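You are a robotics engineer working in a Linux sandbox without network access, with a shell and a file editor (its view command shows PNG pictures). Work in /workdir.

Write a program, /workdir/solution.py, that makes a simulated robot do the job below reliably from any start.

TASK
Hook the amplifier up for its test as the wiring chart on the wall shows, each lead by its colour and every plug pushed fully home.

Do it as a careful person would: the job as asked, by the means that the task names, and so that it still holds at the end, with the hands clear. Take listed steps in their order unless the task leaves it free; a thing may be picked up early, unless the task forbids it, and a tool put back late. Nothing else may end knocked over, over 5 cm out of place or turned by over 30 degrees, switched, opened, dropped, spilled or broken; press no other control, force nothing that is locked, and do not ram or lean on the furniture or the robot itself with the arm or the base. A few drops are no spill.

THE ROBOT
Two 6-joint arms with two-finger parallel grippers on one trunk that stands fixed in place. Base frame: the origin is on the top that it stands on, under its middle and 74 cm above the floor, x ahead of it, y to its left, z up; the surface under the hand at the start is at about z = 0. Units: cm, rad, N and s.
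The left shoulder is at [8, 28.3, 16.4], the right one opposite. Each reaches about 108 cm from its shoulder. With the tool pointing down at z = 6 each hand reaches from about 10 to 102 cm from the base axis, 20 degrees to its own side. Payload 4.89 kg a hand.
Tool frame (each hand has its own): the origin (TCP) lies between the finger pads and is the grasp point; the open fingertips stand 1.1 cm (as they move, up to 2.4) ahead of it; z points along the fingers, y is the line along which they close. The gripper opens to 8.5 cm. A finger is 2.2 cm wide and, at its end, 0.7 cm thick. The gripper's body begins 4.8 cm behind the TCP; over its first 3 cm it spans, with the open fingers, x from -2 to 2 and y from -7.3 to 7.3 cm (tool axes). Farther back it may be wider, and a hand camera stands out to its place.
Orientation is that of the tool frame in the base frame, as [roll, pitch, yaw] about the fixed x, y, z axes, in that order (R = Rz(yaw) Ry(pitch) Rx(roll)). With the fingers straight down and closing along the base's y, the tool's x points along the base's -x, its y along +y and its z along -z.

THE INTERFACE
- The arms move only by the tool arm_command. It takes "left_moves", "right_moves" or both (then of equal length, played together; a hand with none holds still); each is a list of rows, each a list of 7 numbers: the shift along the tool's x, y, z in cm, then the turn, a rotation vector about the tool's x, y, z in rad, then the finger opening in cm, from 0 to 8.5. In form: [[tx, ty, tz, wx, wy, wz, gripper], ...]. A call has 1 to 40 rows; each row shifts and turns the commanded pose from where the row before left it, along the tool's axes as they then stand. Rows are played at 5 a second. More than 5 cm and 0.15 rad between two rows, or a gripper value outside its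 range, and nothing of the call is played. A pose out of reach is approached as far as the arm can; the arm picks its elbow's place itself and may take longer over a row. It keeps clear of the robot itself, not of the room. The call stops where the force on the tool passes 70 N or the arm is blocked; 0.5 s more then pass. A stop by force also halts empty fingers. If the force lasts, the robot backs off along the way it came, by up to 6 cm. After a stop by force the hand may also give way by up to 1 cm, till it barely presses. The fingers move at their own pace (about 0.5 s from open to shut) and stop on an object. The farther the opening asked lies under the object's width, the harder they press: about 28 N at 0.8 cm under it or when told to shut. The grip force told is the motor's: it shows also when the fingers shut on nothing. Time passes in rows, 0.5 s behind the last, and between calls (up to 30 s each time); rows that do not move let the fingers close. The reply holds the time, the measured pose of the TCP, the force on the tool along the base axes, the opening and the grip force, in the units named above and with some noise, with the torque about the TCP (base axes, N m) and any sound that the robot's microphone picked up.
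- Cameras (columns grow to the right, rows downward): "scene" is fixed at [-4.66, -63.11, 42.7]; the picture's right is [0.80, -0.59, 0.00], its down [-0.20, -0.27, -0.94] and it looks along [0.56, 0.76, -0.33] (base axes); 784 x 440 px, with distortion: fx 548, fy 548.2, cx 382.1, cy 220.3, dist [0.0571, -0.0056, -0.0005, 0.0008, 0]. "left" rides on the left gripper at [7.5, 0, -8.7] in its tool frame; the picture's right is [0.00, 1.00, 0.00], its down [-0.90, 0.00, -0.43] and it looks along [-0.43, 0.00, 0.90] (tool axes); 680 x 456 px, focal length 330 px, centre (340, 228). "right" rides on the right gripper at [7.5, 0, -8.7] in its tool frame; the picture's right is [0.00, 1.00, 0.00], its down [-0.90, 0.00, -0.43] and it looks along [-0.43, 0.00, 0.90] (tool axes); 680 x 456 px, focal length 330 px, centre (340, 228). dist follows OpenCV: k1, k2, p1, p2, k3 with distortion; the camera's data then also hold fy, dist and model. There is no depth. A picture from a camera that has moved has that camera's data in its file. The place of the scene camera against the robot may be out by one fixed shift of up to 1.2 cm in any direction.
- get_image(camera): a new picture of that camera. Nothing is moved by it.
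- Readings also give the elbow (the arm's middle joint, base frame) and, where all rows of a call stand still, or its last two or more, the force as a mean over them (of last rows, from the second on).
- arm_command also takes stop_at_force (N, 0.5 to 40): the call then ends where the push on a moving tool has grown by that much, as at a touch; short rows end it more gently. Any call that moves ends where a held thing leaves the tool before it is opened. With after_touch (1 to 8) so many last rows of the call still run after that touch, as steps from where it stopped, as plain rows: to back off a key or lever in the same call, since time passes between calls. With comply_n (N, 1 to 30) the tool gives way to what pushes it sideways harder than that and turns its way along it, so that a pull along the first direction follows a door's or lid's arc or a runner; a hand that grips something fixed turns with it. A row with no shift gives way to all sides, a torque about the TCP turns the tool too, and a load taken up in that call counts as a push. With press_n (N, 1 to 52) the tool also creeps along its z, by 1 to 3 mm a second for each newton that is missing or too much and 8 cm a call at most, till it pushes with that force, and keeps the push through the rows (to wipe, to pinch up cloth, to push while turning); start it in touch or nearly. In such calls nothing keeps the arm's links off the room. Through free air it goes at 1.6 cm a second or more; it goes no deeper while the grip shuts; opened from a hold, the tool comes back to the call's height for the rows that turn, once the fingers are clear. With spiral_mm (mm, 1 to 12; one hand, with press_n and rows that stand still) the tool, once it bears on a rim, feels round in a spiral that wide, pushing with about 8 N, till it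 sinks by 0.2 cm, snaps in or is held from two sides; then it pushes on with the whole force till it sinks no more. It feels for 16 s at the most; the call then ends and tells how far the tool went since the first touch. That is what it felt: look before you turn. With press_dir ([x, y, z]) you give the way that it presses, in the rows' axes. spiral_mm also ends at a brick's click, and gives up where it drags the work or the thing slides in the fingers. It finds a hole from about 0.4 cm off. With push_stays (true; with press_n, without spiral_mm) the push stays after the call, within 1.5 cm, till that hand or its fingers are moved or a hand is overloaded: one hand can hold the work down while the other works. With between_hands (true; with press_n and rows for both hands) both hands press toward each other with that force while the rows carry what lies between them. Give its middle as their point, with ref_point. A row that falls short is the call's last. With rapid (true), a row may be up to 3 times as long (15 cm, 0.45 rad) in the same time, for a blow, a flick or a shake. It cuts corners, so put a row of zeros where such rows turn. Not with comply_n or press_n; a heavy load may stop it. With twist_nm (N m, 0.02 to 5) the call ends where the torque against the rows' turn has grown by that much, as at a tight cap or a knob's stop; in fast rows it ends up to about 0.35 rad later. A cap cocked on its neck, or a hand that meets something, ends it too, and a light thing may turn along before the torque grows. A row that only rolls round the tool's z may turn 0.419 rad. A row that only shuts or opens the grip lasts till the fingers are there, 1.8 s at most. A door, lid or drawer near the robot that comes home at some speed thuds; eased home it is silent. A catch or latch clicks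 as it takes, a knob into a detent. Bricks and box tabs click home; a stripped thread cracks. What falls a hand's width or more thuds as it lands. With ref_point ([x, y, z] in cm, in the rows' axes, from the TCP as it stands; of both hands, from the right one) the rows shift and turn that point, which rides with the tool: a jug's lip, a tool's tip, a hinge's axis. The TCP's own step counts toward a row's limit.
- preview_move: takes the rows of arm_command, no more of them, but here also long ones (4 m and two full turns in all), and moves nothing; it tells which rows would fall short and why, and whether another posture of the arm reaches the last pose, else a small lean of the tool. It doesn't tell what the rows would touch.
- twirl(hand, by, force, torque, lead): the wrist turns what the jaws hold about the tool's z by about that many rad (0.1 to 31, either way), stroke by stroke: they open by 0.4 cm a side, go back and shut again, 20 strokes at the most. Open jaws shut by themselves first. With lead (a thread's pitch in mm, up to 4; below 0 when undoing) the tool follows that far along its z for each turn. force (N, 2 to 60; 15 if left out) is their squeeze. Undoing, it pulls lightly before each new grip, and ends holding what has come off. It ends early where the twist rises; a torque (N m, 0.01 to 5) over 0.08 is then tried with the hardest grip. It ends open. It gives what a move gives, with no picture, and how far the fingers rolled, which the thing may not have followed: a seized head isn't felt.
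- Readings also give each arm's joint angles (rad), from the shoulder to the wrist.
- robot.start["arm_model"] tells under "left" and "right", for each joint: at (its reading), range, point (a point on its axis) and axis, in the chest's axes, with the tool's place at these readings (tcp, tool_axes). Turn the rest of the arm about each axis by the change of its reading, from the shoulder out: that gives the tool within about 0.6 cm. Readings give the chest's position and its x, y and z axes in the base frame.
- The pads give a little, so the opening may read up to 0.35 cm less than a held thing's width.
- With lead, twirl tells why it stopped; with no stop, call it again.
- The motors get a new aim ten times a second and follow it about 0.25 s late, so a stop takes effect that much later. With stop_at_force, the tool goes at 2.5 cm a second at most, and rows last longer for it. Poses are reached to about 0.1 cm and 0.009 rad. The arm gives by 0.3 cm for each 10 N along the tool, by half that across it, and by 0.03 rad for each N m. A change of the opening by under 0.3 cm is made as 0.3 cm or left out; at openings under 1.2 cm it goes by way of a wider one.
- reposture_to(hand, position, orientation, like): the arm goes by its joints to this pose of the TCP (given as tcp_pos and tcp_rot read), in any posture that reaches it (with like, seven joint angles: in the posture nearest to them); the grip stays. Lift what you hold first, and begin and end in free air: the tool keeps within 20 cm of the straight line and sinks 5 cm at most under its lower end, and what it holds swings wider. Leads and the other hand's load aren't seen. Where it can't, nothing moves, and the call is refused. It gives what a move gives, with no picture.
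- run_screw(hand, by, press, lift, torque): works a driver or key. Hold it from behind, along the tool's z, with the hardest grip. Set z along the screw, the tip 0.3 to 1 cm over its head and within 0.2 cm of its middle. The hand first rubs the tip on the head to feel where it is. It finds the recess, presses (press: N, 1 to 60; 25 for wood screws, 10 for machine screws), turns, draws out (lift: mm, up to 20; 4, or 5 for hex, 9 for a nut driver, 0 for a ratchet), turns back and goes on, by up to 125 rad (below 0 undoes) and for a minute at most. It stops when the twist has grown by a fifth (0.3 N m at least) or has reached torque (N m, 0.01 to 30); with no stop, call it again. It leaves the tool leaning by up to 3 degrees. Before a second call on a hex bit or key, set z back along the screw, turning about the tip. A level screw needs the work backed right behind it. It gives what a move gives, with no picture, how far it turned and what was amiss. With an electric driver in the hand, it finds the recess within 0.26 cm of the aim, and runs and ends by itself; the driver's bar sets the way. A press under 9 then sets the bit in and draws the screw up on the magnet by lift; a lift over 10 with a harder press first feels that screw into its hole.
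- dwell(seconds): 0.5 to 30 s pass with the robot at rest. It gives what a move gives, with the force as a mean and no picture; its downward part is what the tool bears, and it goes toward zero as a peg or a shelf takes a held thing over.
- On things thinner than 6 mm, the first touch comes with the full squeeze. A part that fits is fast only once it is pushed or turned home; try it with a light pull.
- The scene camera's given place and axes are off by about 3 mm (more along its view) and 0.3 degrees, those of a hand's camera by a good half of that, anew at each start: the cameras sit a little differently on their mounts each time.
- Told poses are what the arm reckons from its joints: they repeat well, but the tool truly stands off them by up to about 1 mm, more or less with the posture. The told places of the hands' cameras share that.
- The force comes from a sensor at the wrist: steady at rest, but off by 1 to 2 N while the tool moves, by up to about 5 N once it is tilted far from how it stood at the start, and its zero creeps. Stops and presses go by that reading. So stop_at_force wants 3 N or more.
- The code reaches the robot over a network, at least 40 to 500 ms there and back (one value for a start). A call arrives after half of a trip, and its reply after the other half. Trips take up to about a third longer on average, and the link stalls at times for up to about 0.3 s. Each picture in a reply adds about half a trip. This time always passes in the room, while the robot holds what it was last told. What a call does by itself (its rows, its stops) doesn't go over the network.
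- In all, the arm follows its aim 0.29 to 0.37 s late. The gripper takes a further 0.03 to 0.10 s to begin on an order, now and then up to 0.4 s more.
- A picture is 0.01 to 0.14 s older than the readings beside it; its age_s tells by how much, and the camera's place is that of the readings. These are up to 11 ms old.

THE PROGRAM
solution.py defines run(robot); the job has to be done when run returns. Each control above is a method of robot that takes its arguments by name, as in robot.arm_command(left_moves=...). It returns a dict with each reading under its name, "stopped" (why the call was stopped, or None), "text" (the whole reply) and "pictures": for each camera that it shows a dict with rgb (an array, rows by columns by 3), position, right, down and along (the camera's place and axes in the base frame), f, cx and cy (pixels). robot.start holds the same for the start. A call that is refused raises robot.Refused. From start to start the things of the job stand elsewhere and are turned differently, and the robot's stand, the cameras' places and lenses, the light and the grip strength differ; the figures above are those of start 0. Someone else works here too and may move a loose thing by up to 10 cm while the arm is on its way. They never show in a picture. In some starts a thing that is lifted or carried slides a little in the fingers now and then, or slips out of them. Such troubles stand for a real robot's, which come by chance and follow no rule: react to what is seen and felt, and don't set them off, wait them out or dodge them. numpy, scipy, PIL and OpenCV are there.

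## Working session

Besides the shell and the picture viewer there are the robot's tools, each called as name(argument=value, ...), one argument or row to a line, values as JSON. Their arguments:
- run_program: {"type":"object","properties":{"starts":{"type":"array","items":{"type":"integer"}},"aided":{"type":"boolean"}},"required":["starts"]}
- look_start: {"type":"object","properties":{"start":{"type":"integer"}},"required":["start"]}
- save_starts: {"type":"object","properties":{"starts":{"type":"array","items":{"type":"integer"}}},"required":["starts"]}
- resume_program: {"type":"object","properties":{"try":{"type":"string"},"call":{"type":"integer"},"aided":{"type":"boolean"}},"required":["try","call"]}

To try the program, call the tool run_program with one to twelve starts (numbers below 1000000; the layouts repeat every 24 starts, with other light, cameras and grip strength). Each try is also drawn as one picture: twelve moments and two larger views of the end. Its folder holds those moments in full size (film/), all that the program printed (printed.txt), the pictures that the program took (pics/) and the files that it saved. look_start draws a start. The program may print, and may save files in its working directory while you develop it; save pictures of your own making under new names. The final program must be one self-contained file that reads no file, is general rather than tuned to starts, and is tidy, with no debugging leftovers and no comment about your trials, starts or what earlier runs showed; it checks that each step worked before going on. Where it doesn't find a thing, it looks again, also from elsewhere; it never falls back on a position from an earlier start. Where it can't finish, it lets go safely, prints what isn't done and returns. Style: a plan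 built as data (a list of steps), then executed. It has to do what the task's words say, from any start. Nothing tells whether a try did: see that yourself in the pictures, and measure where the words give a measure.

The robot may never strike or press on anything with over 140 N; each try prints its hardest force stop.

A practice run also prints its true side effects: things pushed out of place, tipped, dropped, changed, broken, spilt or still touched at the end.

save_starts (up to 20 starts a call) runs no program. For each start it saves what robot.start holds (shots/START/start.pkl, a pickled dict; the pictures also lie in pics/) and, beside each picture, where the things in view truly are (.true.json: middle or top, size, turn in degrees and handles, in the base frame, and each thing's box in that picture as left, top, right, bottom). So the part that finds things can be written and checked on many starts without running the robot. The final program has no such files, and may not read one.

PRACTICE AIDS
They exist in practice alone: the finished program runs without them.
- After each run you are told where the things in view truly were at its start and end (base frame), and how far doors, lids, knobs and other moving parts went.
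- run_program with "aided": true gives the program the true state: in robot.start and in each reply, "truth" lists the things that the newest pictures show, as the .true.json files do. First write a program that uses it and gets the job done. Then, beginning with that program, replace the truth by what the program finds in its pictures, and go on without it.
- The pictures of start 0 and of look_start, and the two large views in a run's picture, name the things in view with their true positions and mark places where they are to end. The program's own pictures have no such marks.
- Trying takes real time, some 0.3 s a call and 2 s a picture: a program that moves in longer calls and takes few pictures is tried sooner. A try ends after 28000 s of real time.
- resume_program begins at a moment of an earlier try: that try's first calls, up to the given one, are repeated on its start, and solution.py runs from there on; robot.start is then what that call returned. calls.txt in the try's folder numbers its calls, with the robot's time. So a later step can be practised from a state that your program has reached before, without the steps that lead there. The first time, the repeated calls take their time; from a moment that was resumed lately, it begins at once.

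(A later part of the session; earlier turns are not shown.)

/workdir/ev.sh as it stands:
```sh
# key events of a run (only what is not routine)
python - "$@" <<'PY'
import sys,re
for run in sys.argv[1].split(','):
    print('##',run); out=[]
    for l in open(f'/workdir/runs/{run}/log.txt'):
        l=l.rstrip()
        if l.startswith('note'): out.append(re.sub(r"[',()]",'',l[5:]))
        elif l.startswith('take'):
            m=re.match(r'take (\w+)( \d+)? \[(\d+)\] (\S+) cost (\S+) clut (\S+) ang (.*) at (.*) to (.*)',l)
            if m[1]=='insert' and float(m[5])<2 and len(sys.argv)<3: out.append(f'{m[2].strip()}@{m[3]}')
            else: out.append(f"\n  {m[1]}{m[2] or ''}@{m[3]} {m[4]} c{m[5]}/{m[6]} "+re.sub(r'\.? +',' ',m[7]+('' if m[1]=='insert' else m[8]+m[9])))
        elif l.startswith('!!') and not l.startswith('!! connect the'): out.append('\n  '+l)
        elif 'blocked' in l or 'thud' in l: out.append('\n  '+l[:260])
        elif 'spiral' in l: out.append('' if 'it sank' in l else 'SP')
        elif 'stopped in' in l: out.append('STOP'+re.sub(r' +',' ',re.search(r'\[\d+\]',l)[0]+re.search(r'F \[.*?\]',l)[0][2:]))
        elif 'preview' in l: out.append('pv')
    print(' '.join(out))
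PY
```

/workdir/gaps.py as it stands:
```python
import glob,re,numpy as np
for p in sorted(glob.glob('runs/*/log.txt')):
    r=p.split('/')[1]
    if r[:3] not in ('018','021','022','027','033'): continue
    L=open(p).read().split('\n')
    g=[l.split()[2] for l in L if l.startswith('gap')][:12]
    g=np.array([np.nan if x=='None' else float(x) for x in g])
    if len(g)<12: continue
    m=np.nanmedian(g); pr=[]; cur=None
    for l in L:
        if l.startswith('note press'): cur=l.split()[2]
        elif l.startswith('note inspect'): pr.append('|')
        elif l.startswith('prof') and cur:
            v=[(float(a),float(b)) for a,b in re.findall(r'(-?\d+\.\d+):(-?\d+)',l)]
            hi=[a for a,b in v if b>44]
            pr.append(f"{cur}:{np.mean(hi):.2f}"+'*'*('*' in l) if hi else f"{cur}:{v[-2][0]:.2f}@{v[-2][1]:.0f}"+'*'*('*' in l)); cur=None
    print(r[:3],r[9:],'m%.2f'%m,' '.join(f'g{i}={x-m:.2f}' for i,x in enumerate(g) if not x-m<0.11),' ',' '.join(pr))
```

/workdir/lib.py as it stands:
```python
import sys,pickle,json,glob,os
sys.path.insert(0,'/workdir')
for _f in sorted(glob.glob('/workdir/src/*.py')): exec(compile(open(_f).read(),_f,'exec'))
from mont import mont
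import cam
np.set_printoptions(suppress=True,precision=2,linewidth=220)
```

run_program(
  starts=[182,206,230,254,167,165,183,180,173,176,177,175],
)

```text
start 182: the program ran to its end; ended at 1033 s after 505 calls; force stops 1, the hardest at 70 N; side effects: none; picture: runs/035_start182/film.png
truly, at the start (base frame, cm): blue patch lead middle [26.1, 37.3, 0.3]; blue plug middle [38.1, 34.8, 0.8], turned 67.0 degrees; blue plug middle [36.2, 30.4, 0.8], turned 67.0 degrees; white patch lead middle [30.2, 50.5, 1.8]; white plug middle [40.0, 49.0, 0.6], turned 64.0 degrees; white plug middle [37.9, 44.5, 0.6], turned 64.0 degrees; red patch lead middle [27.0, 5.0, 0.3]; red plug middle [38.3, 6.8, 0.6], turned 87.0 degrees; red plug middle [38.0, 2.0, 0.6], turned 87.0 degrees; black patch lead middle [25.3, 22.7, 0.3]; black plug middle [36.3, 20.5, 0.6], turned 66.0 degrees; black plug middle [34.3, 16.1, 0.6], turned 66.0 degrees; yellow patch lead middle [29.9, -15.3, 0.3]; yellow plug middle [41.3, -15.2, 0.6], turned 78.0 degrees; yellow plug middle [40.3, -19.9, 0.6], turned 78.0 degrees; green patch lead middle [27.3, -6.4, 0.3]
truly, at the end (base frame, cm): blue patch lead middle [36.2, 37.5, 3.5]; blue plug middle [47.0, 47.7, 4.0], turned 90.0 degrees; blue plug middle [47.0, 27.5, 4.0], turned 90.0 degrees; white patch lead middle [37.3, 31.0, 2.7]; white plug middle [46.2, 39.3, 4.0], turned 90.0 degrees; white plug middle [46.2, 22.7, 4.0], turned 90.0 degrees; red patch lead middle [35.9, 24.6, 2.0]; red plug middle [46.2, 34.3, 4.0], turned 90.0 degrees; red plug middle [46.2, 17.9, 4.0], turned 90.0 degrees; black patch lead middle [35.7, 5.0, 2.0]; black plug middle [46.0, 13.1, 4.0], turned 90.0 degrees; black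 plug middle [46.0, -3.9, 4.0], turned 90.0 degrees; yellow patch lead middle [36.2, -2.4, 2.1]; yellow plug middle [46.2, 8.3, 4.0], turned 91.0 degrees; yellow plug middle [46.2, -12.9, 4.0], turned 90.0 degrees; green patch lead middle [37.2, -9.1, 2.2]
All six leads are connected and every plug is home.
real 1539

start 206: the program ran to its end; ended at 1089 s after 521 calls; force stops 0; side effects: none; picture: runs/035_start206/film.png
truly, at the start (base frame, cm): blue patch lead middle [26.1, 37.2, 0.3]; blue plug middle [38.1, 34.8, 0.8], turned 67.0 degrees; blue plug middle [36.2, 30.4, 0.8], turned 67.0 degrees; white patch lead middle [30.2, 50.5, 1.8]; white plug middle [40.0, 48.9, 0.6], turned 64.0 degrees; white plug middle [37.9, 44.5, 0.6], turned 64.0 degrees; red patch lead middle [27.0, 5.0, 0.3]; red plug middle [38.3, 6.8, 0.6], turned 87.0 degrees; red plug middle [38.0, 2.0, 0.6], turned 87.0 degrees; black patch lead middle [25.3, 22.6, 0.3]; black plug middle [36.3, 20.4, 0.6], turned 66.0 degrees; black plug middle [34.3, 16.1, 0.6], turned 66.0 degrees; yellow patch lead middle [29.9, -15.3, 0.3]; yellow plug middle [41.3, -15.2, 0.6], turned 78.0 degrees; yellow plug middle [40.3, -19.9, 0.6], turned 78.0 degrees; green patch lead middle [27.2, -6.4, 0.3]
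truly, at the end (base frame, cm): blue patch lead middle [36.2, 37.5, 3.3]; blue plug middle [47.0, 47.7, 4.0], turned 90.0 degrees; blue plug middle [47.0, 27.5, 4.0], turned 90.0 degrees; white patch lead middle [37.4, 30.9, 2.6]; white plug middle [46.2, 39.3, 4.0], turned 90.0 degrees; white plug middle [46.2, 22.7, 4.0], turned 89.0 degrees; red patch lead middle [36.0, 24.4, 2.0]; red plug middle [46.2, 34.3, 4.0], turned 90.0 degrees; red plug middle [46.2, 17.9, 4.0], turned 90.0 degrees; black patch lead middle [35.7, 5.0, 2.0]; black plug middle [46.0, 13.1, 4.0], turned 90.0 degrees; black plug middle [46.0, -3.9, 4.0], turned 90.0 degrees; yellow patch lead middle [36.2, -2.4, 2.1]; yellow plug middle [46.2, 8.3, 4.0], turned 91.0 degrees; yellow plug middle [46.2, -12.9, 4.0], turned 90.0 degrees; green patch lead middle [37.2, -9.1, 2.2]
All six leads are connected and every plug is home.
real 1629

start 230: the program ran to its end; ended at 1894 s after 840 calls; force stops 1, the hardest at 70 N; side effects: none; picture: runs/035_start230/film.png
truly, at the start (base frame, cm): blue patch lead middle [26.1, 37.3, 0.3]; blue plug middle [38.1, 34.8, 0.8], turned 67.0 degrees; blue plug middle [36.2, 30.4, 0.8], turned 67.0 degrees; white patch lead middle [30.2, 50.5, 1.8]; white plug middle [40.0, 49.0, 0.6], turned 64.0 degrees; white plug middle [37.9, 44.5, 0.6], turned 64.0 degrees; red patch lead middle [27.0, 5.0, 0.3]; red plug middle [38.3, 6.8, 0.6], turned 87.0 degrees; red plug middle [38.0, 2.0, 0.6], turned 87.0 degrees; black patch lead middle [25.3, 22.7, 0.3]; black plug middle [36.3, 20.5, 0.6], turned 66.0 degrees; black plug middle [34.3, 16.1, 0.6], turned 66.0 degrees; yellow patch lead middle [29.9, -15.3, 0.3]; yellow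 plug middle [41.3, -15.2, 0.6], turned 78.0 degrees; yellow plug middle [40.3, -19.9, 0.6], turned 78.0 degrees; green patch lead middle [27.3, -6.4, 0.3]
truly, at the end (base frame, cm): blue patch lead middle [36.1, 37.3, 2.8]; blue plug middle [47.0, 47.7, 4.0], turned 90.0 degrees; blue plug middle [47.0, 27.5, 4.0], turned 90.0 degrees; white patch lead middle [37.7, 30.6, 2.3]; white plug middle [46.2, 39.3, 3.9], turned 89.0 degrees; white plug middle [46.2, 22.7, 4.0], turned 89.0 degrees; red patch lead middle [36.4, 23.6, 2.0]; red plug middle [46.2, 34.3, 4.0], turned 90.0 degrees; red plug middle [46.2, 17.9, 4.0], turned 90.0 degrees; black patch lead middle [39.6, 6.8, 3.1]; black plug middle [46.0, 13.1, 4.0], turned 90.0 degrees; black plug middle [45.9, -3.9, 4.0], turned 90.0 degrees; yellow patch lead middle [36.3, -2.2, 1.9]; yellow plug middle [46.2, 8.3, 4.0], turned 90.0 degrees; yellow plug middle [46.2, -12.9, 4.0], turned 89.0 degrees; green patch lead middle [37.1, -9.2, 2.2]
connect black - the fingers did not take a clean hold
connect black - the lead could not be carried there
connect black - the lead could not be carried there
connect black - the lead could not be carried there
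connect black - the fingers did not take a clean hold
connect red - the fingers did not take a clean hold
All six leads are connected and every plug is home.
real 2741

start 254: the program ran to its end; ended at 1161 s after 516 calls; force stops 0; side effects: none; picture: runs/035_start254/film.png
truly, at the start (base frame, cm): blue patch lead middle [26.1, 37.2, 0.3]; blue plug middle [38.1, 34.8, 0.8], turned 67.0 degrees; blue plug middle [36.2, 30.4, 0.8], turned 67.0 degrees; white patch lead middle [30.2, 50.5, 1.8]; white plug middle [40.0, 48.9, 0.6], turned 64.0 degrees; white plug middle [37.9, 44.5, 0.6], turned 64.0 degrees; red patch lead middle [27.0, 5.0, 0.3]; red plug middle [38.3, 6.8, 0.6], turned 87.0 degrees; red plug middle [38.0, 2.0, 0.6], turned 87.0 degrees; black patch lead middle [25.3, 22.6, 0.3]; black plug middle [36.3, 20.4, 0.6], turned 66.0 degrees; black plug middle [34.3, 16.1, 0.6], turned 66.0 degrees; yellow patch lead middle [29.9, -15.3, 0.3]; yellow plug middle [41.3, -15.2, 0.6], turned 78.0 degrees; yellow plug middle [40.3, -19.9, 0.6], turned 78.0 degrees; green patch lead middle [27.2, -6.4, 0.3]
truly, at the end (base frame, cm): blue patch lead middle [36.3, 37.6, 3.5]; blue plug middle [47.0, 47.7, 4.0], turned 90.0 degrees; blue plug middle [47.0, 27.5, 4.0], turned 90.0 degrees; white patch lead middle [37.4, 31.0, 2.8]; white plug middle [46.2, 39.3, 4.0], turned 90.0 degrees; white plug middle [46.2, 22.7, 4.0], turned 89.0 degrees; red patch lead middle [35.9, 24.6, 2.0]; red plug middle [46.2, 34.3, 4.0], turned 90.0 degrees; red plug middle [46.2, 17.9, 4.0], turned 90.0 degrees; black patch lead middle [35.7, 5.0, 2.0]; black plug middle [46.0, 13.1, 4.0], turned 90.0 degrees; black plug middle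 [46.0, -3.9, 4.0], turned 90.0 degrees; yellow patch lead middle [36.2, -2.4, 2.1]; yellow plug middle [46.2, 8.3, 4.0], turned 90.0 degrees; yellow plug middle [46.2, -12.9, 4.0], turned 90.0 degrees; green patch lead middle [37.2, -9.1, 2.2]
All six leads are connected and every plug is home.
real 1688

start 167: the program ran to its end; ended at 1261 s after 575 calls; force stops 0; side effects: none; picture: runs/035_start167/film.png
truly, at the start (base frame, cm): blue patch lead middle [22.9, 35.0, 0.4]; blue plug middle [35.2, 40.1, 0.8], turned 104.0 degrees; blue plug middle [34.4, 32.9, 0.8], turned 95.0 degrees; white patch lead middle [23.6, 52.5, 0.3]; white plug middle [34.7, 49.9, 0.6], turned 65.0 degrees; white plug middle [32.7, 45.6, 0.6], turned 65.0 degrees; red patch lead middle [30.8, 7.3, 0.4]; red plug middle [40.6, 13.1, 0.6], turned 109.0 degrees; red plug middle [42.2, 8.5, 0.6], turned 107.0 degrees; black patch lead middle [24.9, 26.7, 0.3]; black plug middle [36.0, 25.5, 0.6], turned 71.0 degrees; black plug middle [34.5, 20.8, 0.6], turned 70.0 degrees; yellow patch lead middle [31.7, -17.0, 0.3]; yellow plug middle [43.0, -14.9, 0.6], turned 88.0 degrees; yellow plug middle [42.8, -19.7, 0.6], turned 88.0 degrees; green patch lead middle [26.5, 5.1, 0.3]
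truly, at the end (base frame, cm): blue patch lead middle [36.0, 42.4, 2.1]; blue plug middle [47.0, 52.7, 4.0], turned 90.0 degrees; blue plug middle [47.0, 32.5, 4.0], turned 90.0 degrees; white patch lead middle [35.7, 36.3, 1.9]; white plug middle [46.2, 44.3, 4.0], turned 90.0 degrees; white plug middle [46.2, 27.7, 4.0], turned 90.0 degrees; red patch lead middle [35.7, 30.6, 2.0]; red plug middle [46.2, 39.3, 4.0], turned 90.0 degrees; red plug middle [46.2, 22.9, 3.9], turned 90.0 degrees; black patch lead middle [35.7, 9.8, 1.9]; black plug middle [46.0, 18.1, 4.0], turned 91.0 degrees; black plug middle [46.0, 1.1, 4.0], turned 90.0 degrees; yellow patch lead middle [36.2, 2.7, 2.1]; yellow plug middle [46.2, 13.3, 4.0], turned 90.0 degrees; yellow plug middle [46.2, -7.9, 4.0], turned 90.0 degrees; green patch lead middle [37.3, -4.2, 1.9]
All six leads are connected and every plug is home.
real 1852

start 165: the program ran to its end; ended at 1419 s after 645 calls; force stops 0; side effects: none; picture: runs/035_start165/film.png
truly, at the start (base frame, cm): blue patch lead middle [25.8, 31.1, 0.5]; blue plug middle [38.7, 33.2, 0.8], turned 93.0 degrees; blue plug middle [36.7, 28.5, 0.7], turned 90.0 degrees; white patch lead middle [26.6, 34.8, 0.4]; white plug middle [33.9, 43.5, 0.6], turned 126.0 degrees; white plug middle [36.8, 39.8, 0.6], turned 127.0 degrees; red patch lead middle [29.6, 1.6, 0.3]; red plug middle [39.4, 7.5, 0.6], turned 112.0 degrees; red plug middle [40.9, 2.9, 0.6], turned 108.0 degrees; black patch lead middle [23.8, 23.4, 0.3]; black plug middle [34.8, 24.6, 0.6], turned 84.0 degrees; black plug middle [34.5, 19.8, 0.6], turned 81.0 degrees; yellow patch lead middle [26.4, -21.7, 0.3]; yellow plug middle [36.3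, -15.9, 0.6], turned 108.0 degrees; yellow plug middle [37.8, -20.4, 0.6], turned 108.0 degrees; green patch lead middle [19.9, -1.3, 0.4]
truly, at the end (base frame, cm): blue patch lead middle [36.6, 36.4, 2.2]; blue plug middle [47.0, 47.7, 4.0], turned 90.0 degrees; blue plug middle [47.0, 27.5, 4.0], turned 90.0 degrees; white patch lead middle [36.9, 30.9, 1.8]; white plug middle [46.2, 39.3, 4.0], turned 90.0 degrees; white plug middle [46.2, 22.7, 4.0], turned 89.0 degrees; red patch lead middle [35.7, 25.7, 2.1]; red plug middle [46.2, 34.3, 4.0], turned 90.0 degrees; red plug middle [46.2, 17.9, 4.0], turned 90.0 degrees; black patch lead middle [35.7, 4.9, 1.8]; black plug middle [46.0, 13.1, 4.0], turned 90.0 degrees; black plug middle [46.0, -3.9, 4.0], turned 89.0 degrees; yellow patch lead middle [36.7, -3.8, 2.2]; yellow plug middle [46.2, 8.3, 4.0], turned 90.0 degrees; yellow plug middle [46.2, -12.9, 4.0], turned 90.0 degrees; green patch lead middle [37.3, -8.4, 2.4]
connect blue - the lead could not be carried there
connect red - the fingers did not take a clean hold
All six leads are connected and every plug is home.
real 2056

start 183: the program ran to its end; ended at 1490 s after 738 calls; force stops 0; side effects: none; picture: runs/035_start183/film.png
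truly, at the start (base frame, cm): blue patch lead middle [24.0, 29.2, 0.3]; blue plug middle [35.9, 32.0, 0.8], turned 92.0 degrees; blue plug middle [36.0, 27.2, 0.8], turned 92.0 degrees; white patch lead middle [25.3, 43.9, 0.3]; white plug middle [35.1, 49.6, 0.6], turned 108.0 degrees; white plug middle [36.6, 45.1, 0.6], turned 108.0 degrees; red patch lead middle [23.4, 11.9, 0.4]; red plug middle [34.2, 13.6, 0.6], turned 86.0 degrees; red plug middle [34.8, 9.1, 0.6], turned 86.0 degrees; black patch lead middle [26.7, 18.9, 0.4]; black plug middle [37.5, 22.0, 0.6], turned 94.0 degrees; black plug middle [37.8, 17.3, 0.6], turned 94.0 degrees; yellow patch lead middle [23.2, -24.2, 0.3]; yellow plug middle [31.1, -15.9, 0.6], turned 124.0 degrees; yellow plug middle [33.8, -19.9, 0.6], turned 124.0 degrees; green patch lead middle [19.9, -7.0, 0.3]
truly, at the end (base frame, cm): blue patch lead middle [31.1, 37.2, 2.1]; blue plug middle [42.0, 47.7, 4.0], turned 90.0 degrees; blue plug middle [42.0, 27.5, 4.0], turned 90.0 degrees; white patch lead middle [30.7, 31.8, 1.9]; white plug middle [41.2, 39.3, 4.0], turned 90.0 degrees; white plug middle [41.2, 22.7, 4.0], turned 89.0 degrees; red patch lead middle [34.1, 22.8, 3.0]; red plug middle [41.2, 17.9, 4.0], turned 90.0 degrees; red plug middle [41.2, 34.3, 4.0], turned 91.0 degrees; black patch lead middle [32.2, 8.0, 2.0]; black plug middle [41.0, 13.1, 3.9], turned 90.0 degrees; black plug middle [41.0, -3.9, 4.0], turned 89.0 degrees; yellow patch lead middle [31.3, -2.2, 1.9]; yellow plug middle [41.2, 8.3, 4.0], turned 91.0 degrees; yellow plug middle [41.2, -12.9, 4.0], turned 90.0 degrees; green patch lead middle [32.1, -9.5, 2.3]
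connect black - the fingers did not take a clean hold
All six leads are connected and every plug is home.
real 2261

start 180: the program ran to its end; ended at 1231 s after 577 calls; force stops 0; side effects: none; picture: runs/035_start180/film.png
truly, at the start (base frame, cm): blue patch lead middle [24.4, 21.5, 0.3]; blue plug middle [32.9, 28.9, 0.8], turned 111.0 degrees; blue plug middle [36.9, 25.3, 0.8], turned 118.0 degrees; white patch lead middle [25.2, 46.9, 0.3]; white plug middle [36.5, 48.9, 0.6], turned 88.0 degrees; white plug middle [36.3, 44.1, 0.6], turned 88.0 degrees; red patch lead middle [18.3, 12.6, 0.3]; red plug middle [29.3, 10.7, 0.6], turned 70.0 degrees; red plug middle [28.1, 6.4, 0.6], turned 68.0 degrees; black patch lead middle [22.0, 18.1, 0.6]; black plug middle [34.0, 19.8, 0.7], turned 89.0 degrees; black plug middle [31.8, 14.8, 0.6], turned 90.0 degrees; yellow patch lead middle [23.9, -21.1, 0.3]; yellow plug middle [32.7, -13.8, 0.6], turned 117.0 degrees; yellow plug middle [34.9, -18.1, 0.6], turned 117.0 degrees; green patch lead middle [23.1, -10.0, 0.3]
truly, at the end (base frame, cm): blue patch lead middle [31.1, 37.6, 2.3]; blue plug middle [42.0, 47.7, 4.0], turned 90.0 degrees; blue plug middle [42.0, 27.5, 4.0], turned 90.0 degrees; white patch lead middle [30.7, 31.1, 1.9]; white plug middle [41.2, 39.3, 4.0], turned 90.0 degrees; white plug middle [41.2, 22.7, 4.0], turned 90.0 degrees; red patch lead middle [30.6, 26.2, 2.2]; red plug middle [41.2, 34.3, 4.0], turned 90.0 degrees; red plug middle [41.2, 17.9, 4.0], turned 90.0 degrees; black patch lead middle [30.7, 4.7, 2.0]; black plug middle [41.0, 13.1, 4.0], turned 90.0 degrees; black plug middle [41.0, -3.8, 4.0], turned 88.0 degrees; yellow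 patch lead middle [31.3, -2.3, 1.9]; yellow plug middle [41.2, 8.3, 4.0], turned 90.0 degrees; yellow plug middle [41.2, -12.9, 4.0], turned 90.0 degrees; green patch lead middle [32.2, -9.2, 2.2]
All six leads are connected and every plug is home.
real 1798

start 173: the program ran to its end; ended at 1395 s after 683 calls; force stops 0; side effects: none; picture: runs/035_start173/film.png
truly, at the start (base frame, cm): blue patch lead middle [24.6, 37.1, 0.3]; blue plug middle [36.3, 39.9, 0.8], turned 96.0 degrees; blue plug middle [36.7, 35.2, 0.8], turned 92.0 degrees; white patch lead middle [24.5, 44.1, 0.4]; white plug middle [36.0, 49.3, 0.6], turned 107.0 degrees; white plug middle [34.7, 43.7, 0.6], turned 103.0 degrees; red patch lead middle [21.8, 3.9, 0.3]; red plug middle [32.8, 6.9, 0.6], turned 93.0 degrees; red plug middle [33.1, 2.1, 0.6], turned 93.0 degrees; black patch lead middle [23.4, 18.8, 0.3]; black plug middle [34.5, 20.1, 0.6], turned 84.0 degrees; black plug middle [34.1, 15.4, 0.6], turned 84.0 degrees; yellow patch lead middle [15.4, -8.7, 0.4]; yellow plug middle [26.4, -11.1, 0.6], turned 67.0 degrees; yellow plug middle [24.7, -15.8, 0.6], turned 64.0 degrees; green patch lead middle [23.2, -5.3, 0.3]
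truly, at the end (base frame, cm): blue patch lead middle [34.0, 37.0, 3.2]; blue plug middle [42.0, 27.5, 4.0], turned 90.0 degrees; white patch lead middle [30.7, 31.1, 1.9]; white plug middle [41.2, 22.7, 4.0], turned 89.0 degrees; red patch lead middle [30.7, 25.1, 2.2]; red plug middle [41.2, 17.9, 4.0], turned 90.0 degrees; black patch lead middle [30.7, 5.0, 1.9]; black plug middle [41.0, 13.1, 4.0], turned 91.0 degrees; black plug middle [41.0, -3.9, 4.0], turned 90.0 degrees; yellow patch lead middle [31.2, -2.2, 2.1]; yellow plug middle [41.2, 8.3, 4.0], turned 90.0 degrees; yellow plug middle [41.2, -12.9, 4.0], turned 90.0 degrees; green patch lead middle [32.3, -9.3, 1.9]; green plug middle [42.0, 3.5, 4.0], turned 90.0 degrees; green plug middle [42.0, -22.3, 4.0], turned 90.0 degrees; supply leaflet middle [60.0, -72.5, 22.1], turned -90.0 degrees
connect blue - the lead could not be carried there
connect blue - the lead could not be carried there
All six leads are connected and every plug is home.
real 2063

start 176: the program ran to its end; ended at 1446 s after 587 calls; force stops 0; side effects: none; picture: runs/035_start176/film.png
truly, at the start (base frame, cm): blue patch lead middle [29.2, 31.2, 0.5]; blue plug middle [41.1, 34.3, 0.8], turned 99.0 degrees; blue plug middle [41.1, 29.4, 0.7], turned 90.0 degrees; white patch lead middle [26.9, 33.8, 0.4]; white plug middle [35.9, 42.2, 0.6], turned 125.0 degrees; white plug middle [37.3, 36.4, 0.6], turned 119.0 degrees; red patch lead middle [24.5, 12.3, 0.3]; red plug middle [35.9, 11.4, 0.6], turned 73.0 degrees; red plug middle [34.5, 6.8, 0.6], turned 73.0 degrees; black patch lead middle [30.3, 24.3, 0.3]; black plug middle [41.3, 22.4, 0.6], turned 70.0 degrees; black plug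 middle [39.5, 18.1, 0.6], turned 68.0 degrees; yellow patch lead middle [21.7, -15.1, 0.3]; yellow plug middle [32.3, -10.9, 0.6], turned 100.0 degrees; yellow plug middle [33.1, -15.6, 0.6], turned 100.0 degrees; green patch lead middle [26.9, -4.5, 0.3]
truly, at the end (base frame, cm): blue patch lead middle [36.3, 36.3, 2.0]; blue plug middle [47.0, 47.7, 4.0], turned 90.0 degrees; blue plug middle [47.0, 27.5, 4.0], turned 90.0 degrees; white patch lead middle [36.1, 33.0, 1.9]; white plug middle [46.2, 39.3, 4.0], turned 90.0 degrees; white plug middle [46.2, 22.7, 4.0], turned 89.0 degrees; red patch lead middle [36.2, 24.1, 2.3]; red plug middle [46.2, 34.3, 4.0], turned 90.0 degrees; red plug middle [46.2, 17.9, 4.0], turned 90.0 degrees; black patch lead middle [36.4, 6.9, 2.8]; black plug middle [46.0, 13.1, 4.0], turned 90.0 degrees; black plug middle [45.9, -3.9, 4.0], turned 89.0 degrees; yellow patch lead middle [36.3, -2.7, 1.9]; yellow plug middle [46.2, 8.3, 4.0], turned 90.0 degrees; yellow plug middle [46.2, -12.9, 4.0], turned 90.0 degrees; green patch lead middle [37.2, -9.0, 2.1]
connect red - the lead could not be carried there
All six leads are connected and every plug is home.
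real 2256

start 177: the program ran to its end; ended at 1326 s after 571 calls; force stops 0; side effects: none; picture: runs/035_start177/film.png
truly, at the start (base frame, cm): blue patch lead middle [25.2, 37.1, 0.3]; blue plug middle [37.3, 38.8, 0.8], turned 87.0 degrees; blue plug middle [37.0, 34.1, 0.8], turned 87.0 degrees; white patch lead middle [21.0, 60.0, 0.3]; white plug middle [32.5, 58.8, 0.6], turned 68.0 degrees; white plug middle [30.7, 54.3, 0.6], turned 68.0 degrees; red patch lead middle [24.8, 14.3, 0.3]; red plug middle [35.6, 17.3, 0.6], turned 99.0 degrees; red plug middle [36.3, 12.6, 0.6], turned 99.0 degrees; black patch lead middle [23.8, 24.5, 0.3]; black plug middle [33.8, 29.5, 0.6], turned 104.0 degrees; black plug middle [35.0, 24.9, 0.6], turned 104.0 degrees; yellow patch lead middle [26.3, -8.6, 0.3]; yellow plug middle [37.6, -6.6, 0.6], turned 88.0 degrees; yellow plug middle [37.4, -11.4, 0.6], turned 88.0 degrees; green patch lead middle [14.5, 7.8, 0.3]
truly, at the end (base frame, cm): blue patch lead middle [31.1, 47.5, 2.0]; blue plug middle [42.0, 57.7, 4.0], turned 90.0 degrees; blue plug middle [42.0, 37.5, 4.0], turned 90.0 degrees; white patch lead middle [30.7, 40.7, 1.9]; white plug middle [41.2, 49.3, 4.0], turned 90.0 degrees; white plug middle [41.2, 32.7, 4.0], turned 90.0 degrees; red patch lead middle [30.8, 35.1, 2.3]; red plug middle [41.2, 44.3, 4.0], turned 90.0 degrees; red plug middle [41.2, 27.9, 4.1], turned 90.0 degrees; black patch lead middle [30.7, 14.9, 1.9]; black plug middle [41.0, 23.1, 4.0], turned 90.0 degrees; black plug middle [41.0, 6.1, 4.0], turned 90.0 degrees; yellow patch lead middle [31.2, 7.6, 2.1]; yellow plug middle [41.2, 18.3, 4.0], turned 90.0 degrees; yellow plug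 middle [41.2, -2.9, 4.0], turned 90.0 degrees; green patch lead middle [32.2, 0.9, 2.1]
All six leads are connected and every plug is home.
real 1855

start 175: the program ran to its end; ended at 1079 s after 499 calls; force stops 0; side effects: none; picture: runs/035_start175/film.png
truly, at the start (base frame, cm): blue patch lead middle [28.8, 55.3, 0.8]; blue plug middle [40.6, 52.0, 0.8], turned 62.0 degrees; blue plug middle [38.3, 47.8, 0.8], turned 62.0 degrees; white patch lead middle [19.2, 56.8, 0.3]; white plug middle [30.3, 59.6, 0.6], turned 92.0 degrees; white plug middle [30.5, 54.8, 0.6], turned 92.0 degrees; red patch lead middle [28.9, 23.2, 0.3]; red plug middle [39.2, 28.2, 0.6], turned 104.0 degrees; red plug middle [40.3, 23.6, 0.6], turned 104.0 degrees; black patch lead middle [29.3, 39.6, 0.3]; black plug middle [40.4, 39.7, 0.6], turned 78.0 degrees; black plug middle [39.5, 35.0, 0.6], turned 78.0 degrees; yellow patch lead middle [18.3, 4.5, 0.4]; yellow plug middle [29.6, 4.2, 0.6], turned 78.0 degrees; yellow plug middle [28.7, -0.4, 0.6], turned 76.0 degrees; green patch lead middle [26.8, 8.9, 0.3]
truly, at the end (base frame, cm): blue patch lead middle [36.0, 52.5, 2.1]; blue plug middle [47.0, 62.7, 4.0], turned 90.0 degrees; blue plug middle [47.0, 42.5, 4.0], turned 90.0 degrees; white patch lead middle [35.6, 46.0, 1.9]; white plug middle [46.2, 54.3, 4.0], turned 90.0 degrees; white plug middle [46.2, 37.7, 4.0], turned 90.0 degrees; red patch lead middle [35.7, 40.9, 2.0]; red plug middle [46.2, 49.3, 4.0], turned 90.0 degrees; red plug middle [46.2, 32.9, 4.0], turned 90.0 degrees; black patch lead middle [38.5, 23.9, 3.0]; black plug middle [46.0, 28.1, 4.0], turned 90.0 degrees; black plug middle [46.0, 11.1, 4.0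], turned 89.0 degrees; yellow patch lead middle [36.2, 12.9, 2.0]; yellow plug middle [46.2, 23.3, 4.0], turned 90.0 degrees; yellow plug middle [46.2, 2.1, 3.9], turned 90.0 degrees; green patch lead middle [37.3, 5.8, 1.9]
All six leads are connected and every plug is home.
real 1606
```

```bash
cd /workdir; sh ev.sh 035_start182,035_start230; for r in 182 230; do grep -B5 -A3 "passed its limit" runs/035_start$r/log.txt | cut -c1-240; echo; done; grep -c "thud\|blocked\|TIGHT" runs/035*/log.txt; grep "UNPLUG" runs/035*/log.txt; python look.py 035_start182:-2 035_start206:-2 035_start230:-2,-1 035_start254:-2 035_start173:-2 035_start176:-1 035_start175:-1 035_start183:-2 -c 3
```

```text
## 035_start182
order black blue red white yellow green 
  aside@47 green(39.6,-3.3,3;0.85) c1.2/0.00 [3 5 0.][37.6 -3.4][40.8 -0.6] 9@61  press 9 6@114 press 6 3@181  0@206 2@243 lost red 5@273  
  aside@306 white(38.9,43.9,-26;0.79) c3.6/0.41 [-61 -19 4.][37.8 43.8][38 36.6] STOP[311][-0.3, -2.5, 6.3] 4@320 1@347 7@380  10@403  8@430 11@458  inspect missing []
## 035_start230
order black blue red white yellow green 
  aside@47 green(39.7,-3.3,3;0.85) c1.3/0.00 [3 5 0.][37.7 -3.4][40.9 -0.6] 9@62 SP press 9 6@113 press 6 6@180 
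  !! insert the fingers did not take a clean hold 
  insert 6@191 black(47.3,13.1,-1;0.75) c2.8/0.00 [-1 10 0.] STOP[197][-1.2, -0.2, -0.3] STOP[198][-0.2, 0.4, -0.2] STOP[200][-0.2, -0.3, 0.1] STOP[201][-1.8, -1.4, -0.3] STOP[202][-1.3, 0.1, -0.3] STOP[204][0.1, -0.3, -0.2] STOP[206][-0.9, 0.5, -0.6] STOP[208][-3.2, 1.0, -0.4] STOP[209][-1.2, 1.8, -0.4] 
  !! carry the lead could not be carried there STOP[210][-1.4, 0.4, -0.1] STOP[212][-0.7, -0.1, -0.2] STOP[213][-1.2, 0.1, 0.0] 
  !! insert the lead could not be carried there FISH black 218 black47.313.20;0.77 STOP[230][7.0, 1.7, -6.1] STOP[232][11.6, 3.2, -8.4] STOP[233][-1.3, 0.6, 0.7] STOP[234][0.4, 0.7, -7.4] STOP[236][4.1, 2.4, -10.3] STOP[237][-3.1, 0.0, -2.7] STOP[238][-2.5, -0.5, -11.9] STOP[240][3.7, 4.1, -11.6] STOP[241][-1.9, -1.6, -8.6] 
  !! carry the lead could not be carried there STOP[242][-2.3, -0.2, -5.1] 
  !! fish_out the lead could not be carried there FISH black 274 black47.313.50;0.67 STOP[291][5.8, 3.9, -4.6] STOP[293][2.8, 2.9, -7.4] STOP[295][4.9, 3.8, -9.2] STOP[299][6.8, 6.3, -7.8] 
  !! carry the lead could not be carried there 
  !! fish_out the lead could not be carried there 
  insert 6@333 black(47.3,12.9,2;0.68) c2.9/0.00 [ 2 15 0.] 
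  !! insert the fingers did not take a clean hold 3@358  0@385  2@420 STOP[429][-0.2, -1.8, -0.5] STOP[433][0.9, -4.9, -4.5]  
  drag@457 red(43.4,-2.0,-78;0.84) c4.1/0.69 [-40 11 0.][41.8 3.7][38.9 14.3] 
  !! move_aside the fingers did not take a clean hold 
  insert 5@471 red(43.5,-1.1,-71;0.85) c3.9/0.01 [-71 15 9.] SP press 5 
  aside@514 white(39.1,43.9,-27;0.78) c3.7/0.38 [-61 -24 0.][37.9 44 ][36.9 34.8] 4@529  1@559  7@591  10@614  8@647  11@678  inspect missing [6] press 6 UNPLUG 6 746 6@769 SP press 6 inspect missing []
  [306] pic
loose white(38.9,43.9,-26;0.79) white(41.0,48.5,-24;0.75)
take aside [306] white(38.9,43.9,-26;0.79) cost 3.6 clut 0.41 ang [-61. -19.   4.] at [37.8 43.8] to [38.  36.6]
  [309] t=598 (3) n=10 {'stop_at_force': 12.0} [37.79 43.8   9.17] F [1.2, -0.4, 0.2] o 4.03 
  [310] t=602 (4) n=13 {'stop_at_force': 8} [37.76 43.79  2.82] F [0.8, -0.2, 0.5] o 4.03 
  [311] t=603 (2) n=1  [37.77 43.73  3.02] F [-0.3, -2.5, 6.3] o 1.18 stopped in row 1 (left hand): the force on the tool passed its limit at 70 N (the readings left_mean force: [0.23, -1.55, 3.54]
  [312] t=606 (10) n=4 {'stop_at_force': 9.0} [37.73 43.71  9.11] F [1.1, -1.2, -1.1] o 1.18 
  [314] t=610 (11) n=8 {'stop_at_force': 9.0} [38.09 36.64  9.23] F [0.0, 0.2, 0.2] o 1.18 
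  [315] t=613 (9) n=7 {'stop_at_force': 9.0} [38.04 36.68  3.04] F [-2.7, -0.5, 8.4] o 1.18 

  [476] t=1036 (4) n=1  [42.43  1.17  3.01] F [-0.5, 2.0, 0.9] o 1.2  left_mean force: [-0.57, 1.94, 1.1]
  [477] t=1040 (11) n=4 {'stop_at_force': 9.0} [42.47  1.21  9.25] F [-1.4, 0.9, -0.5] o 1.2 
  [479] t=1047 (26) n=12 {'stop_at_force': 9.0} [43.  17.9  9.1] F [-1.1, 0.4, -0.1] o 1.15 
  [480] t=1049 (5) n=3 {'stop_at_force': 9.0} [42.93 17.96  6.44] F [-1.2, 1.0, 0.0] o 1.15 
  [481] t=1052 (9) n=11 {'press_n': 7} [43.75 17.99  6.43] F [-2.0, 0.5, -0.2] o 1.15  left_mean force: [-1.4, 0.48, 0.1]
  [482] t=1062 (22) n=5 {'press_n': 8, 'spiral_mm': 7} [44.71 17.78  6.88] F [1.1, 1.5, 5.5] o 0.0 stopped in row 5 (left hand): the force on the tool passed its limit at 70 N (the readings left_mean force: [-8.4, 0.38, 0.54] the left tool 
  [483] t=1063 (2) n=1  [44.68 17.78  6.91] F [-1.5, 0.7, 0.6] o 2.28  left_mean force: [-1.58, 0.63, 1.02]
  [484] t=1065 (1) n=2 {'stop_at_force': 6} [44.66 17.79  8.86] F [-1.3, 0.9, 0.2] o 2.28 
note press 5

runs/035_start165/log.txt:0
runs/035_start167/log.txt:0
runs/035_start173/log.txt:0
runs/035_start175/log.txt:0
runs/035_start176/log.txt:0
runs/035_start177/log.txt:0
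runs/035_start180/log.txt:0
runs/035_start182/log.txt:0
runs/035_start183/log.txt:0
runs/035_start206/log.txt:0
runs/035_start230/log.txt:0
runs/035_start254/log.txt:0
runs/035_start183/log.txt:note UNPLUG 5 508
runs/035_start230/log.txt:note UNPLUG 6 746
```

View /workdir/v/t.png

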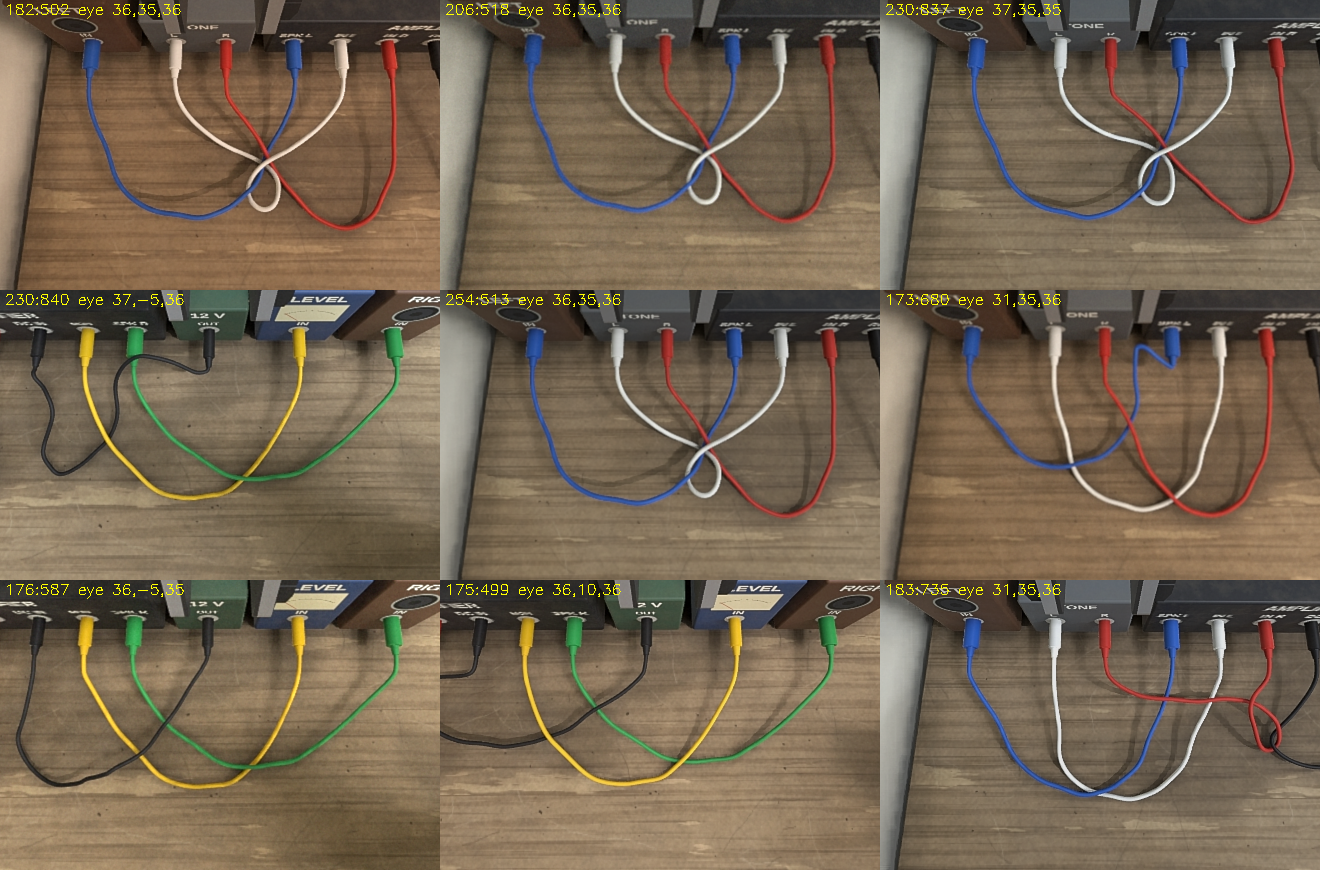

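```bash
cd /workdir; sed -n '/take insert 6 \[113\]/,/take insert 6 \[191\]/p' runs/035_start230/log.txt | grep -v "n=1  " | cut -c1-330 | head -60; grep -A1 "^note press\|^gap black" runs/035_start230/log.txt | grep gap; grep "^prof" runs/035_start230/log.txt | tail -4 | cut -c1-400; sh ev.sh 035_start183; python gaps.py >/dev/null; sed -i "s/('018','021','022','027','033')/sys.argv[1].split(',')/; s/import glob,re/import sys,glob,re/" gaps.py; python gaps.py 035; python look.py 035_start230:113,174,180,191,218,274 -c 3
```

```text
take insert 6 [113] black(38.5,20.6,61;0.79) cost 0.3 clut 0.00 ang [61. 10.  0.] at [37.4 18.7] to [45.2 13.2]
  [116] t=172 (3) n=11 {'stop_at_force': 12.0} [37.44 18.6   9.12] F [0.3, -0.3, 0.1] o 2.35 
  [117] t=175 (2) n=13 {'stop_at_force': 8} [37.45 18.71  2.65] F [-0.1, -0.8, 0.9] o 2.35 
  [119] t=180 (9) n=4 {'stop_at_force': 9.0} [37.44 18.7   9.16] F [-0.1, -0.6, -0.2] o 1.2 
  [121] t=184 (13) n=10 {'stop_at_force': 9.0} [43.66 13.1   9.02] F [-0.9, 0.1, -0.3] o 1.2 
  [122] t=186 (6) n=3 {'stop_at_force': 9.0} [43.61 13.13  6.09] F [-0.5, 0.0, 0.1] o 1.2 
  [123] t=188 (8) n=10 {'press_n': 7} [44.73 13.09  6.07] F [-5.4, -1.6, 1.8] o 1.2  left_mean force: [-2.32, -1.25, 0.57]
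prof black -0.40:8:-0,3 -0.29:12:-1,0 -0.20:14:-2,2 -0.02:14:-1,2 0.13:15*:1,-1 0.23:20:-0,0 0.26:25:0,2 0.24:10:-2,-3 tilt 0.17 0.01
  [133] t=200 (2) n=2 {'stop_at_force': 6} [45.75 13.13  9.31] F [-0.5, -0.2, -1.1] o 2.28 
note press 6
  [135] t=202 (2) n=2 {'stop_at_force': 12.0} [42.52 13.13  8.97] F [0.5, -0.5, 0.1] o 2.28 
  [136] t=204 (2) n=8 {'stop_at_force': 6} [42.53 13.13  5.38] F [-0.1, 0.1, 0.6] o 2.28 
prof black -0.67:0:-0,0 -0.51:1:-1,-0 -0.30:1:-0,-0 -0.10:0:0,-0 -0.00:6:0,1 -0.00:11:-0,1 0.02:17:1,3 0.10:20:2,2 0.11:26:1,3 0.64:14:0,-1 0.64:7:-1,-1 tilt 0.00 0.02
  [150] t=220 (2) n=2 {'stop_at_force': 6} [44.26 13.13  9.1 ] F [0.4, -0.5, 0.0] o 2.35 
  [152] t=227 (5) n=4 {'stop_at_force': 12.0} [40.25 11.99 24.12] F [0.1, -0.5, -0.5] o 2.35 
  [153] pic
loose blue(36.7,30.2,-23;0.84) green(42.9,-0.8,-1;0.85) green(40.0,-8.5,-11;0.83) red(39.6,6.7,-4;0.84) red(39.4,2.0,-4;0.82)
  [155] t=238 (7) n=6 {'stop_at_force': 12.0} [40.23 35.7  23.88] F [-0.3, -0.9, 0.3] o 2.35 
  [156] pic
loose blue(38.6,34.6,-23;0.87) blue(36.8,30.2,-23;0.86) white(41.3,48.5,-25;0.85) white(39.1,44.0,-26;0.84)
  [158] t=260 (15) n=13 {'stop_at_force': 12.0} [ 40.26 -15.15  24.21] F [-0.1, 0.6, -0.4] o 2.35 
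  [159] pic
loose green(42.9,-0.7,-1;0.86) green(40.0,-8.4,-9;0.86) red(39.4,2.0,-3;0.81) yellow(41.7,-20.1,-13;0.83) yellow(42.7,-15.4,-12;0.82)
  [161] t=269 (5) n=4 {'stop_at_force': 12.0} [31.25 -4.03 18.15] F [0.1, -0.2, 0.3] o 2.35 
  [162] pic
loose 
  [164] t=279 (8) n=6 {'stop_at_force': 12.0} [ 31.13 -26.34  18.08] F [-0.3, 0.5, 0.5] o 2.35 
  [165] pic
loose 
  [167] t=299 (15) n=12 {'stop_at_force': 12.0} [31.28 18.36 18.09] F [-0.2, -0.1, 0.4] o 2.35 
  [168] pic
loose 
  [170] t=310 (7) n=6 {'stop_at_force': 12.0} [28.4  40.73 18.8 ] F [-0.3, 0.0, 0.2] o 2.35 
  [171] pic
loose 
  [173] t=319 (7) n=7 {'stop_at_force': 12.0} [46.42 38.13 14.09] F [-1.4, -0.3, 0.7] o 2.35 
  [174] pic
loose blue(36.6,30.2,-23;0.87) blue(38.5,34.7,-23;0.86) white(41.2,48.5,-25;0.84) white(39.1,43.9,-27;0.75)
  [176] t=326 (6) n=4 {'stop_at_force': 12.0} [47.18 22.5  14.12] F [-0.2, 0.3, 0.1] o 2.35 
  [177] pic
loose blue(38.5,34.7,-23;0.83) black(47.3,11.4,-1;0.65)
  [179] t=332 (4) n=3 {'stop_at_force': 12.0} [49.22 11.5  16.13] F [-0.5, 0.3, -0.2] o 2.35 
  [180] pic
loose green(42.8,-0.6,-1;0.84) black(47.3,13.5,1;0.75) red(39.5,6.7,-4;0.73) red(39.2,1.9,-4;0.67)
take insert 6 [180] black(47.3,13.5,1;0.75) cost 0.4 clut 0.00 ang [ 1. 10.  0.] at [45.1 13.4] to [45.2 13.2]
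  [183] t=338 (4) n=5 {'stop_at_force': 12.0} [45.08 13.39  9.13] F [-0.9, 0.0, 0.2] o 2.35 
  [184] t=341 (3) n=13 {'stop_at_force': 8} [45.22 13.42  2.64] F [-1.1, -0.3, 0.0] o 2.35 
  [188] t=348 (3) n=4 {'stop_at_force': 6} [45.07 13.38  9.14] F [-0.7, 0.5, -0.9] o 2.28 
!! insert the fingers did not take a clean hold
!! connect the fingers did not take a clean hold
== connect black after call 188
  [190] t=352 (3) n=4 {'stop_at_force': 12.0} [49.22 13.32 16.11] F [-0.5, -0.1, -0.7] o 2.28 
  [191] pic
loose green(42.7,-0.8,-2;0.84) black(47.3,13.1,-1;0.75) red(39.5,6.7,-4;0.70) red(39.2,1.9,-4;0.67)
take insert 6 [191] black(47.3,13.1,-1;0.75) cost 2.8 clut 0.00 ang [-1. 10.  0.] at [45.1 13.1] to [45.2 13.2]
gap black 0.07999999999999974
gap yellow -0.12000000000000016
gap black -0.2800000000000001
gap yellow -0.12000000000000016
gap black -0.20000000000000012
gap yellow -0.08000000000000018
gap black -0.32000000000000006
gap yellow -0.16000000000000014
prof green -1.28:7:4,1 -1.22:10:2,1 -1.13:14:5,2 -1.08:18:2,2 -1.02:21:3,1 -0.70:19:4,0 -0.51:18:2,1 -0.29:18:3,2 -0.14:20*:2,1 0.03:19:1,1 0.02:11:-2,-1 tilt 0.23 0.02
prof black -0.79:3:1,2 -0.60:4:0,2 -0.45:5:2,2 -0.30:6:1,2 -0.27:13:0,4 -0.21:18:1,4 -0.21:22:0,2 -0.18:28:2,3 -0.10:33:3,4 -0.07:37:1,3 -0.07:43:2,5 -0.02:49:0,3 0.02:52:2,4 0.03:52:2,6 0.04:52:0,3 0.05:52:1,5 0.06:52:1,3 0.06:53:1,4 0.06:52:1,2 0.06:52:0,3 0.06:52:0,2 0.06:52:0,2 -0.02:22:-1,-4 tilt -0.00 0.03
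prof black -0.02:15:3,2 0.19:15*:2,2 0.24:18:3,0 0.24:27:2,4 0.27:32:3,4 0.23:14:1,-3 tilt 0.16 0.02
prof black -0.80:3:0,1 -0.59:3:1,2 -0.39:3:-0,1 -0.23:2:1,1 -0.06:5:2,2 -0.03:11:1,3 -0.02:14:1,4 -0.00:21:3,3 -0.01:28:2,4 -0.00:33:0,4 0.04:39:1,5 0.03:46:2,7 0.04:51:1,6 0.03:50:1,3 0.03:50:1,3 0.02:50:1,3 0.02:50:1,3 0.02:50:1,0 0.01:50:0,3 0.01:50:0,3 0.01:49:0,0 0.01:50:1,3 -0.00:21:2,-4 tilt -0.00 0.04
## 035_start183
order black white blue red yellow green 
  aside@47 green(31.6,-2.0,11;0.85) c0.6/0.00 [11 5 0.][29.7 -2.4][33.8 1.2] 
  aside@62 red(35.4,13.7,-4;0.84) c1.2/0.00 [-4 -5 0.][33.8 13.8][25.1 18.7] 
  aside@79 black(35.5,21.3,-1;0.78) c2.8/0.81 [21 5 0.][33.8 21.3][35.1 23.5] 
  !! move_aside the fingers did not take a clean hold 
  drag@89 black(32.9,20.3,22;0.74) c2.5/1.10 [24 0 0.][27.8 18.2][23.7 13.9] 
  insert 9@100 black(30.4,14.2,2;0.72) c6.0/0.69 [48 19 0.] press 9 6@168 press 6 9@220 SP press 9 
  insert 4@283 white(37.8,45.6,18;0.83) c2.4/0.04 [40 15 4.]  
  insert 1@307 white(35.3,49.5,65;0.82) c2.1/0.00 [76 19 0.] 0@340 3@368  
  drag@404 red(32.5,9.3,-5;0.77) c5.8/1.95 [-23 0 0.][23.2 10.8][14.9 7.4] 2@415 lost red 5@446 STOP[450][0.4, 0.1, 2.4] STOP[453][-1.8, 3.2, 8.6]  press 5 STOP[506][-1.6, -0.4, -0.2] UNPLUG 5 508 5@529  press 5 7@589  10@613 
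  drag@639 green(35.8,1.2,-2;0.77) c3.8/0.69 [-16 0 0.][24.5 2.8][14 5.9] 8@650 
  drag@680 green(29.3,-7.5,-54;0.83) c2.1/1.14 [-51 0 0.][23.7 0.1][17.4 7.8] 11@691 inspect missing []
035 165 m-0.12 g4=0.16   9:0.15 6:0.16 |
035 167 m-0.04    9:-0.03 6:-0.02 |
035 173 m-0.04 g3=0.40   9:0.13 6:0.16 | 3:0.11
035 175 m-0.04 g1=0.12   9:0.01 6:0.03 |
035 176 m-0.04    9:0.15 6:0.13 |
035 177 m-0.08    9:0.07 6:0.10 |
035 180 m-0.08    9:-0.00 6:-0.00 |
035 182 m-0.04    9:0.14 6:0.15 |
035 183 m-0.06    9:0.76@-0 6:0.15 9:0.11 5:-0.55 5:0.14@25* |
035 206 m-0.12    9:0.25 6:0.22 |
035 230 m-0.12 g6=0.20   9:0.03 6:0.64@14 5:0.01@27* | 6:0.04 6:0.02 |
035 254 m-0.04    9:0.19 6:0.21 |
```

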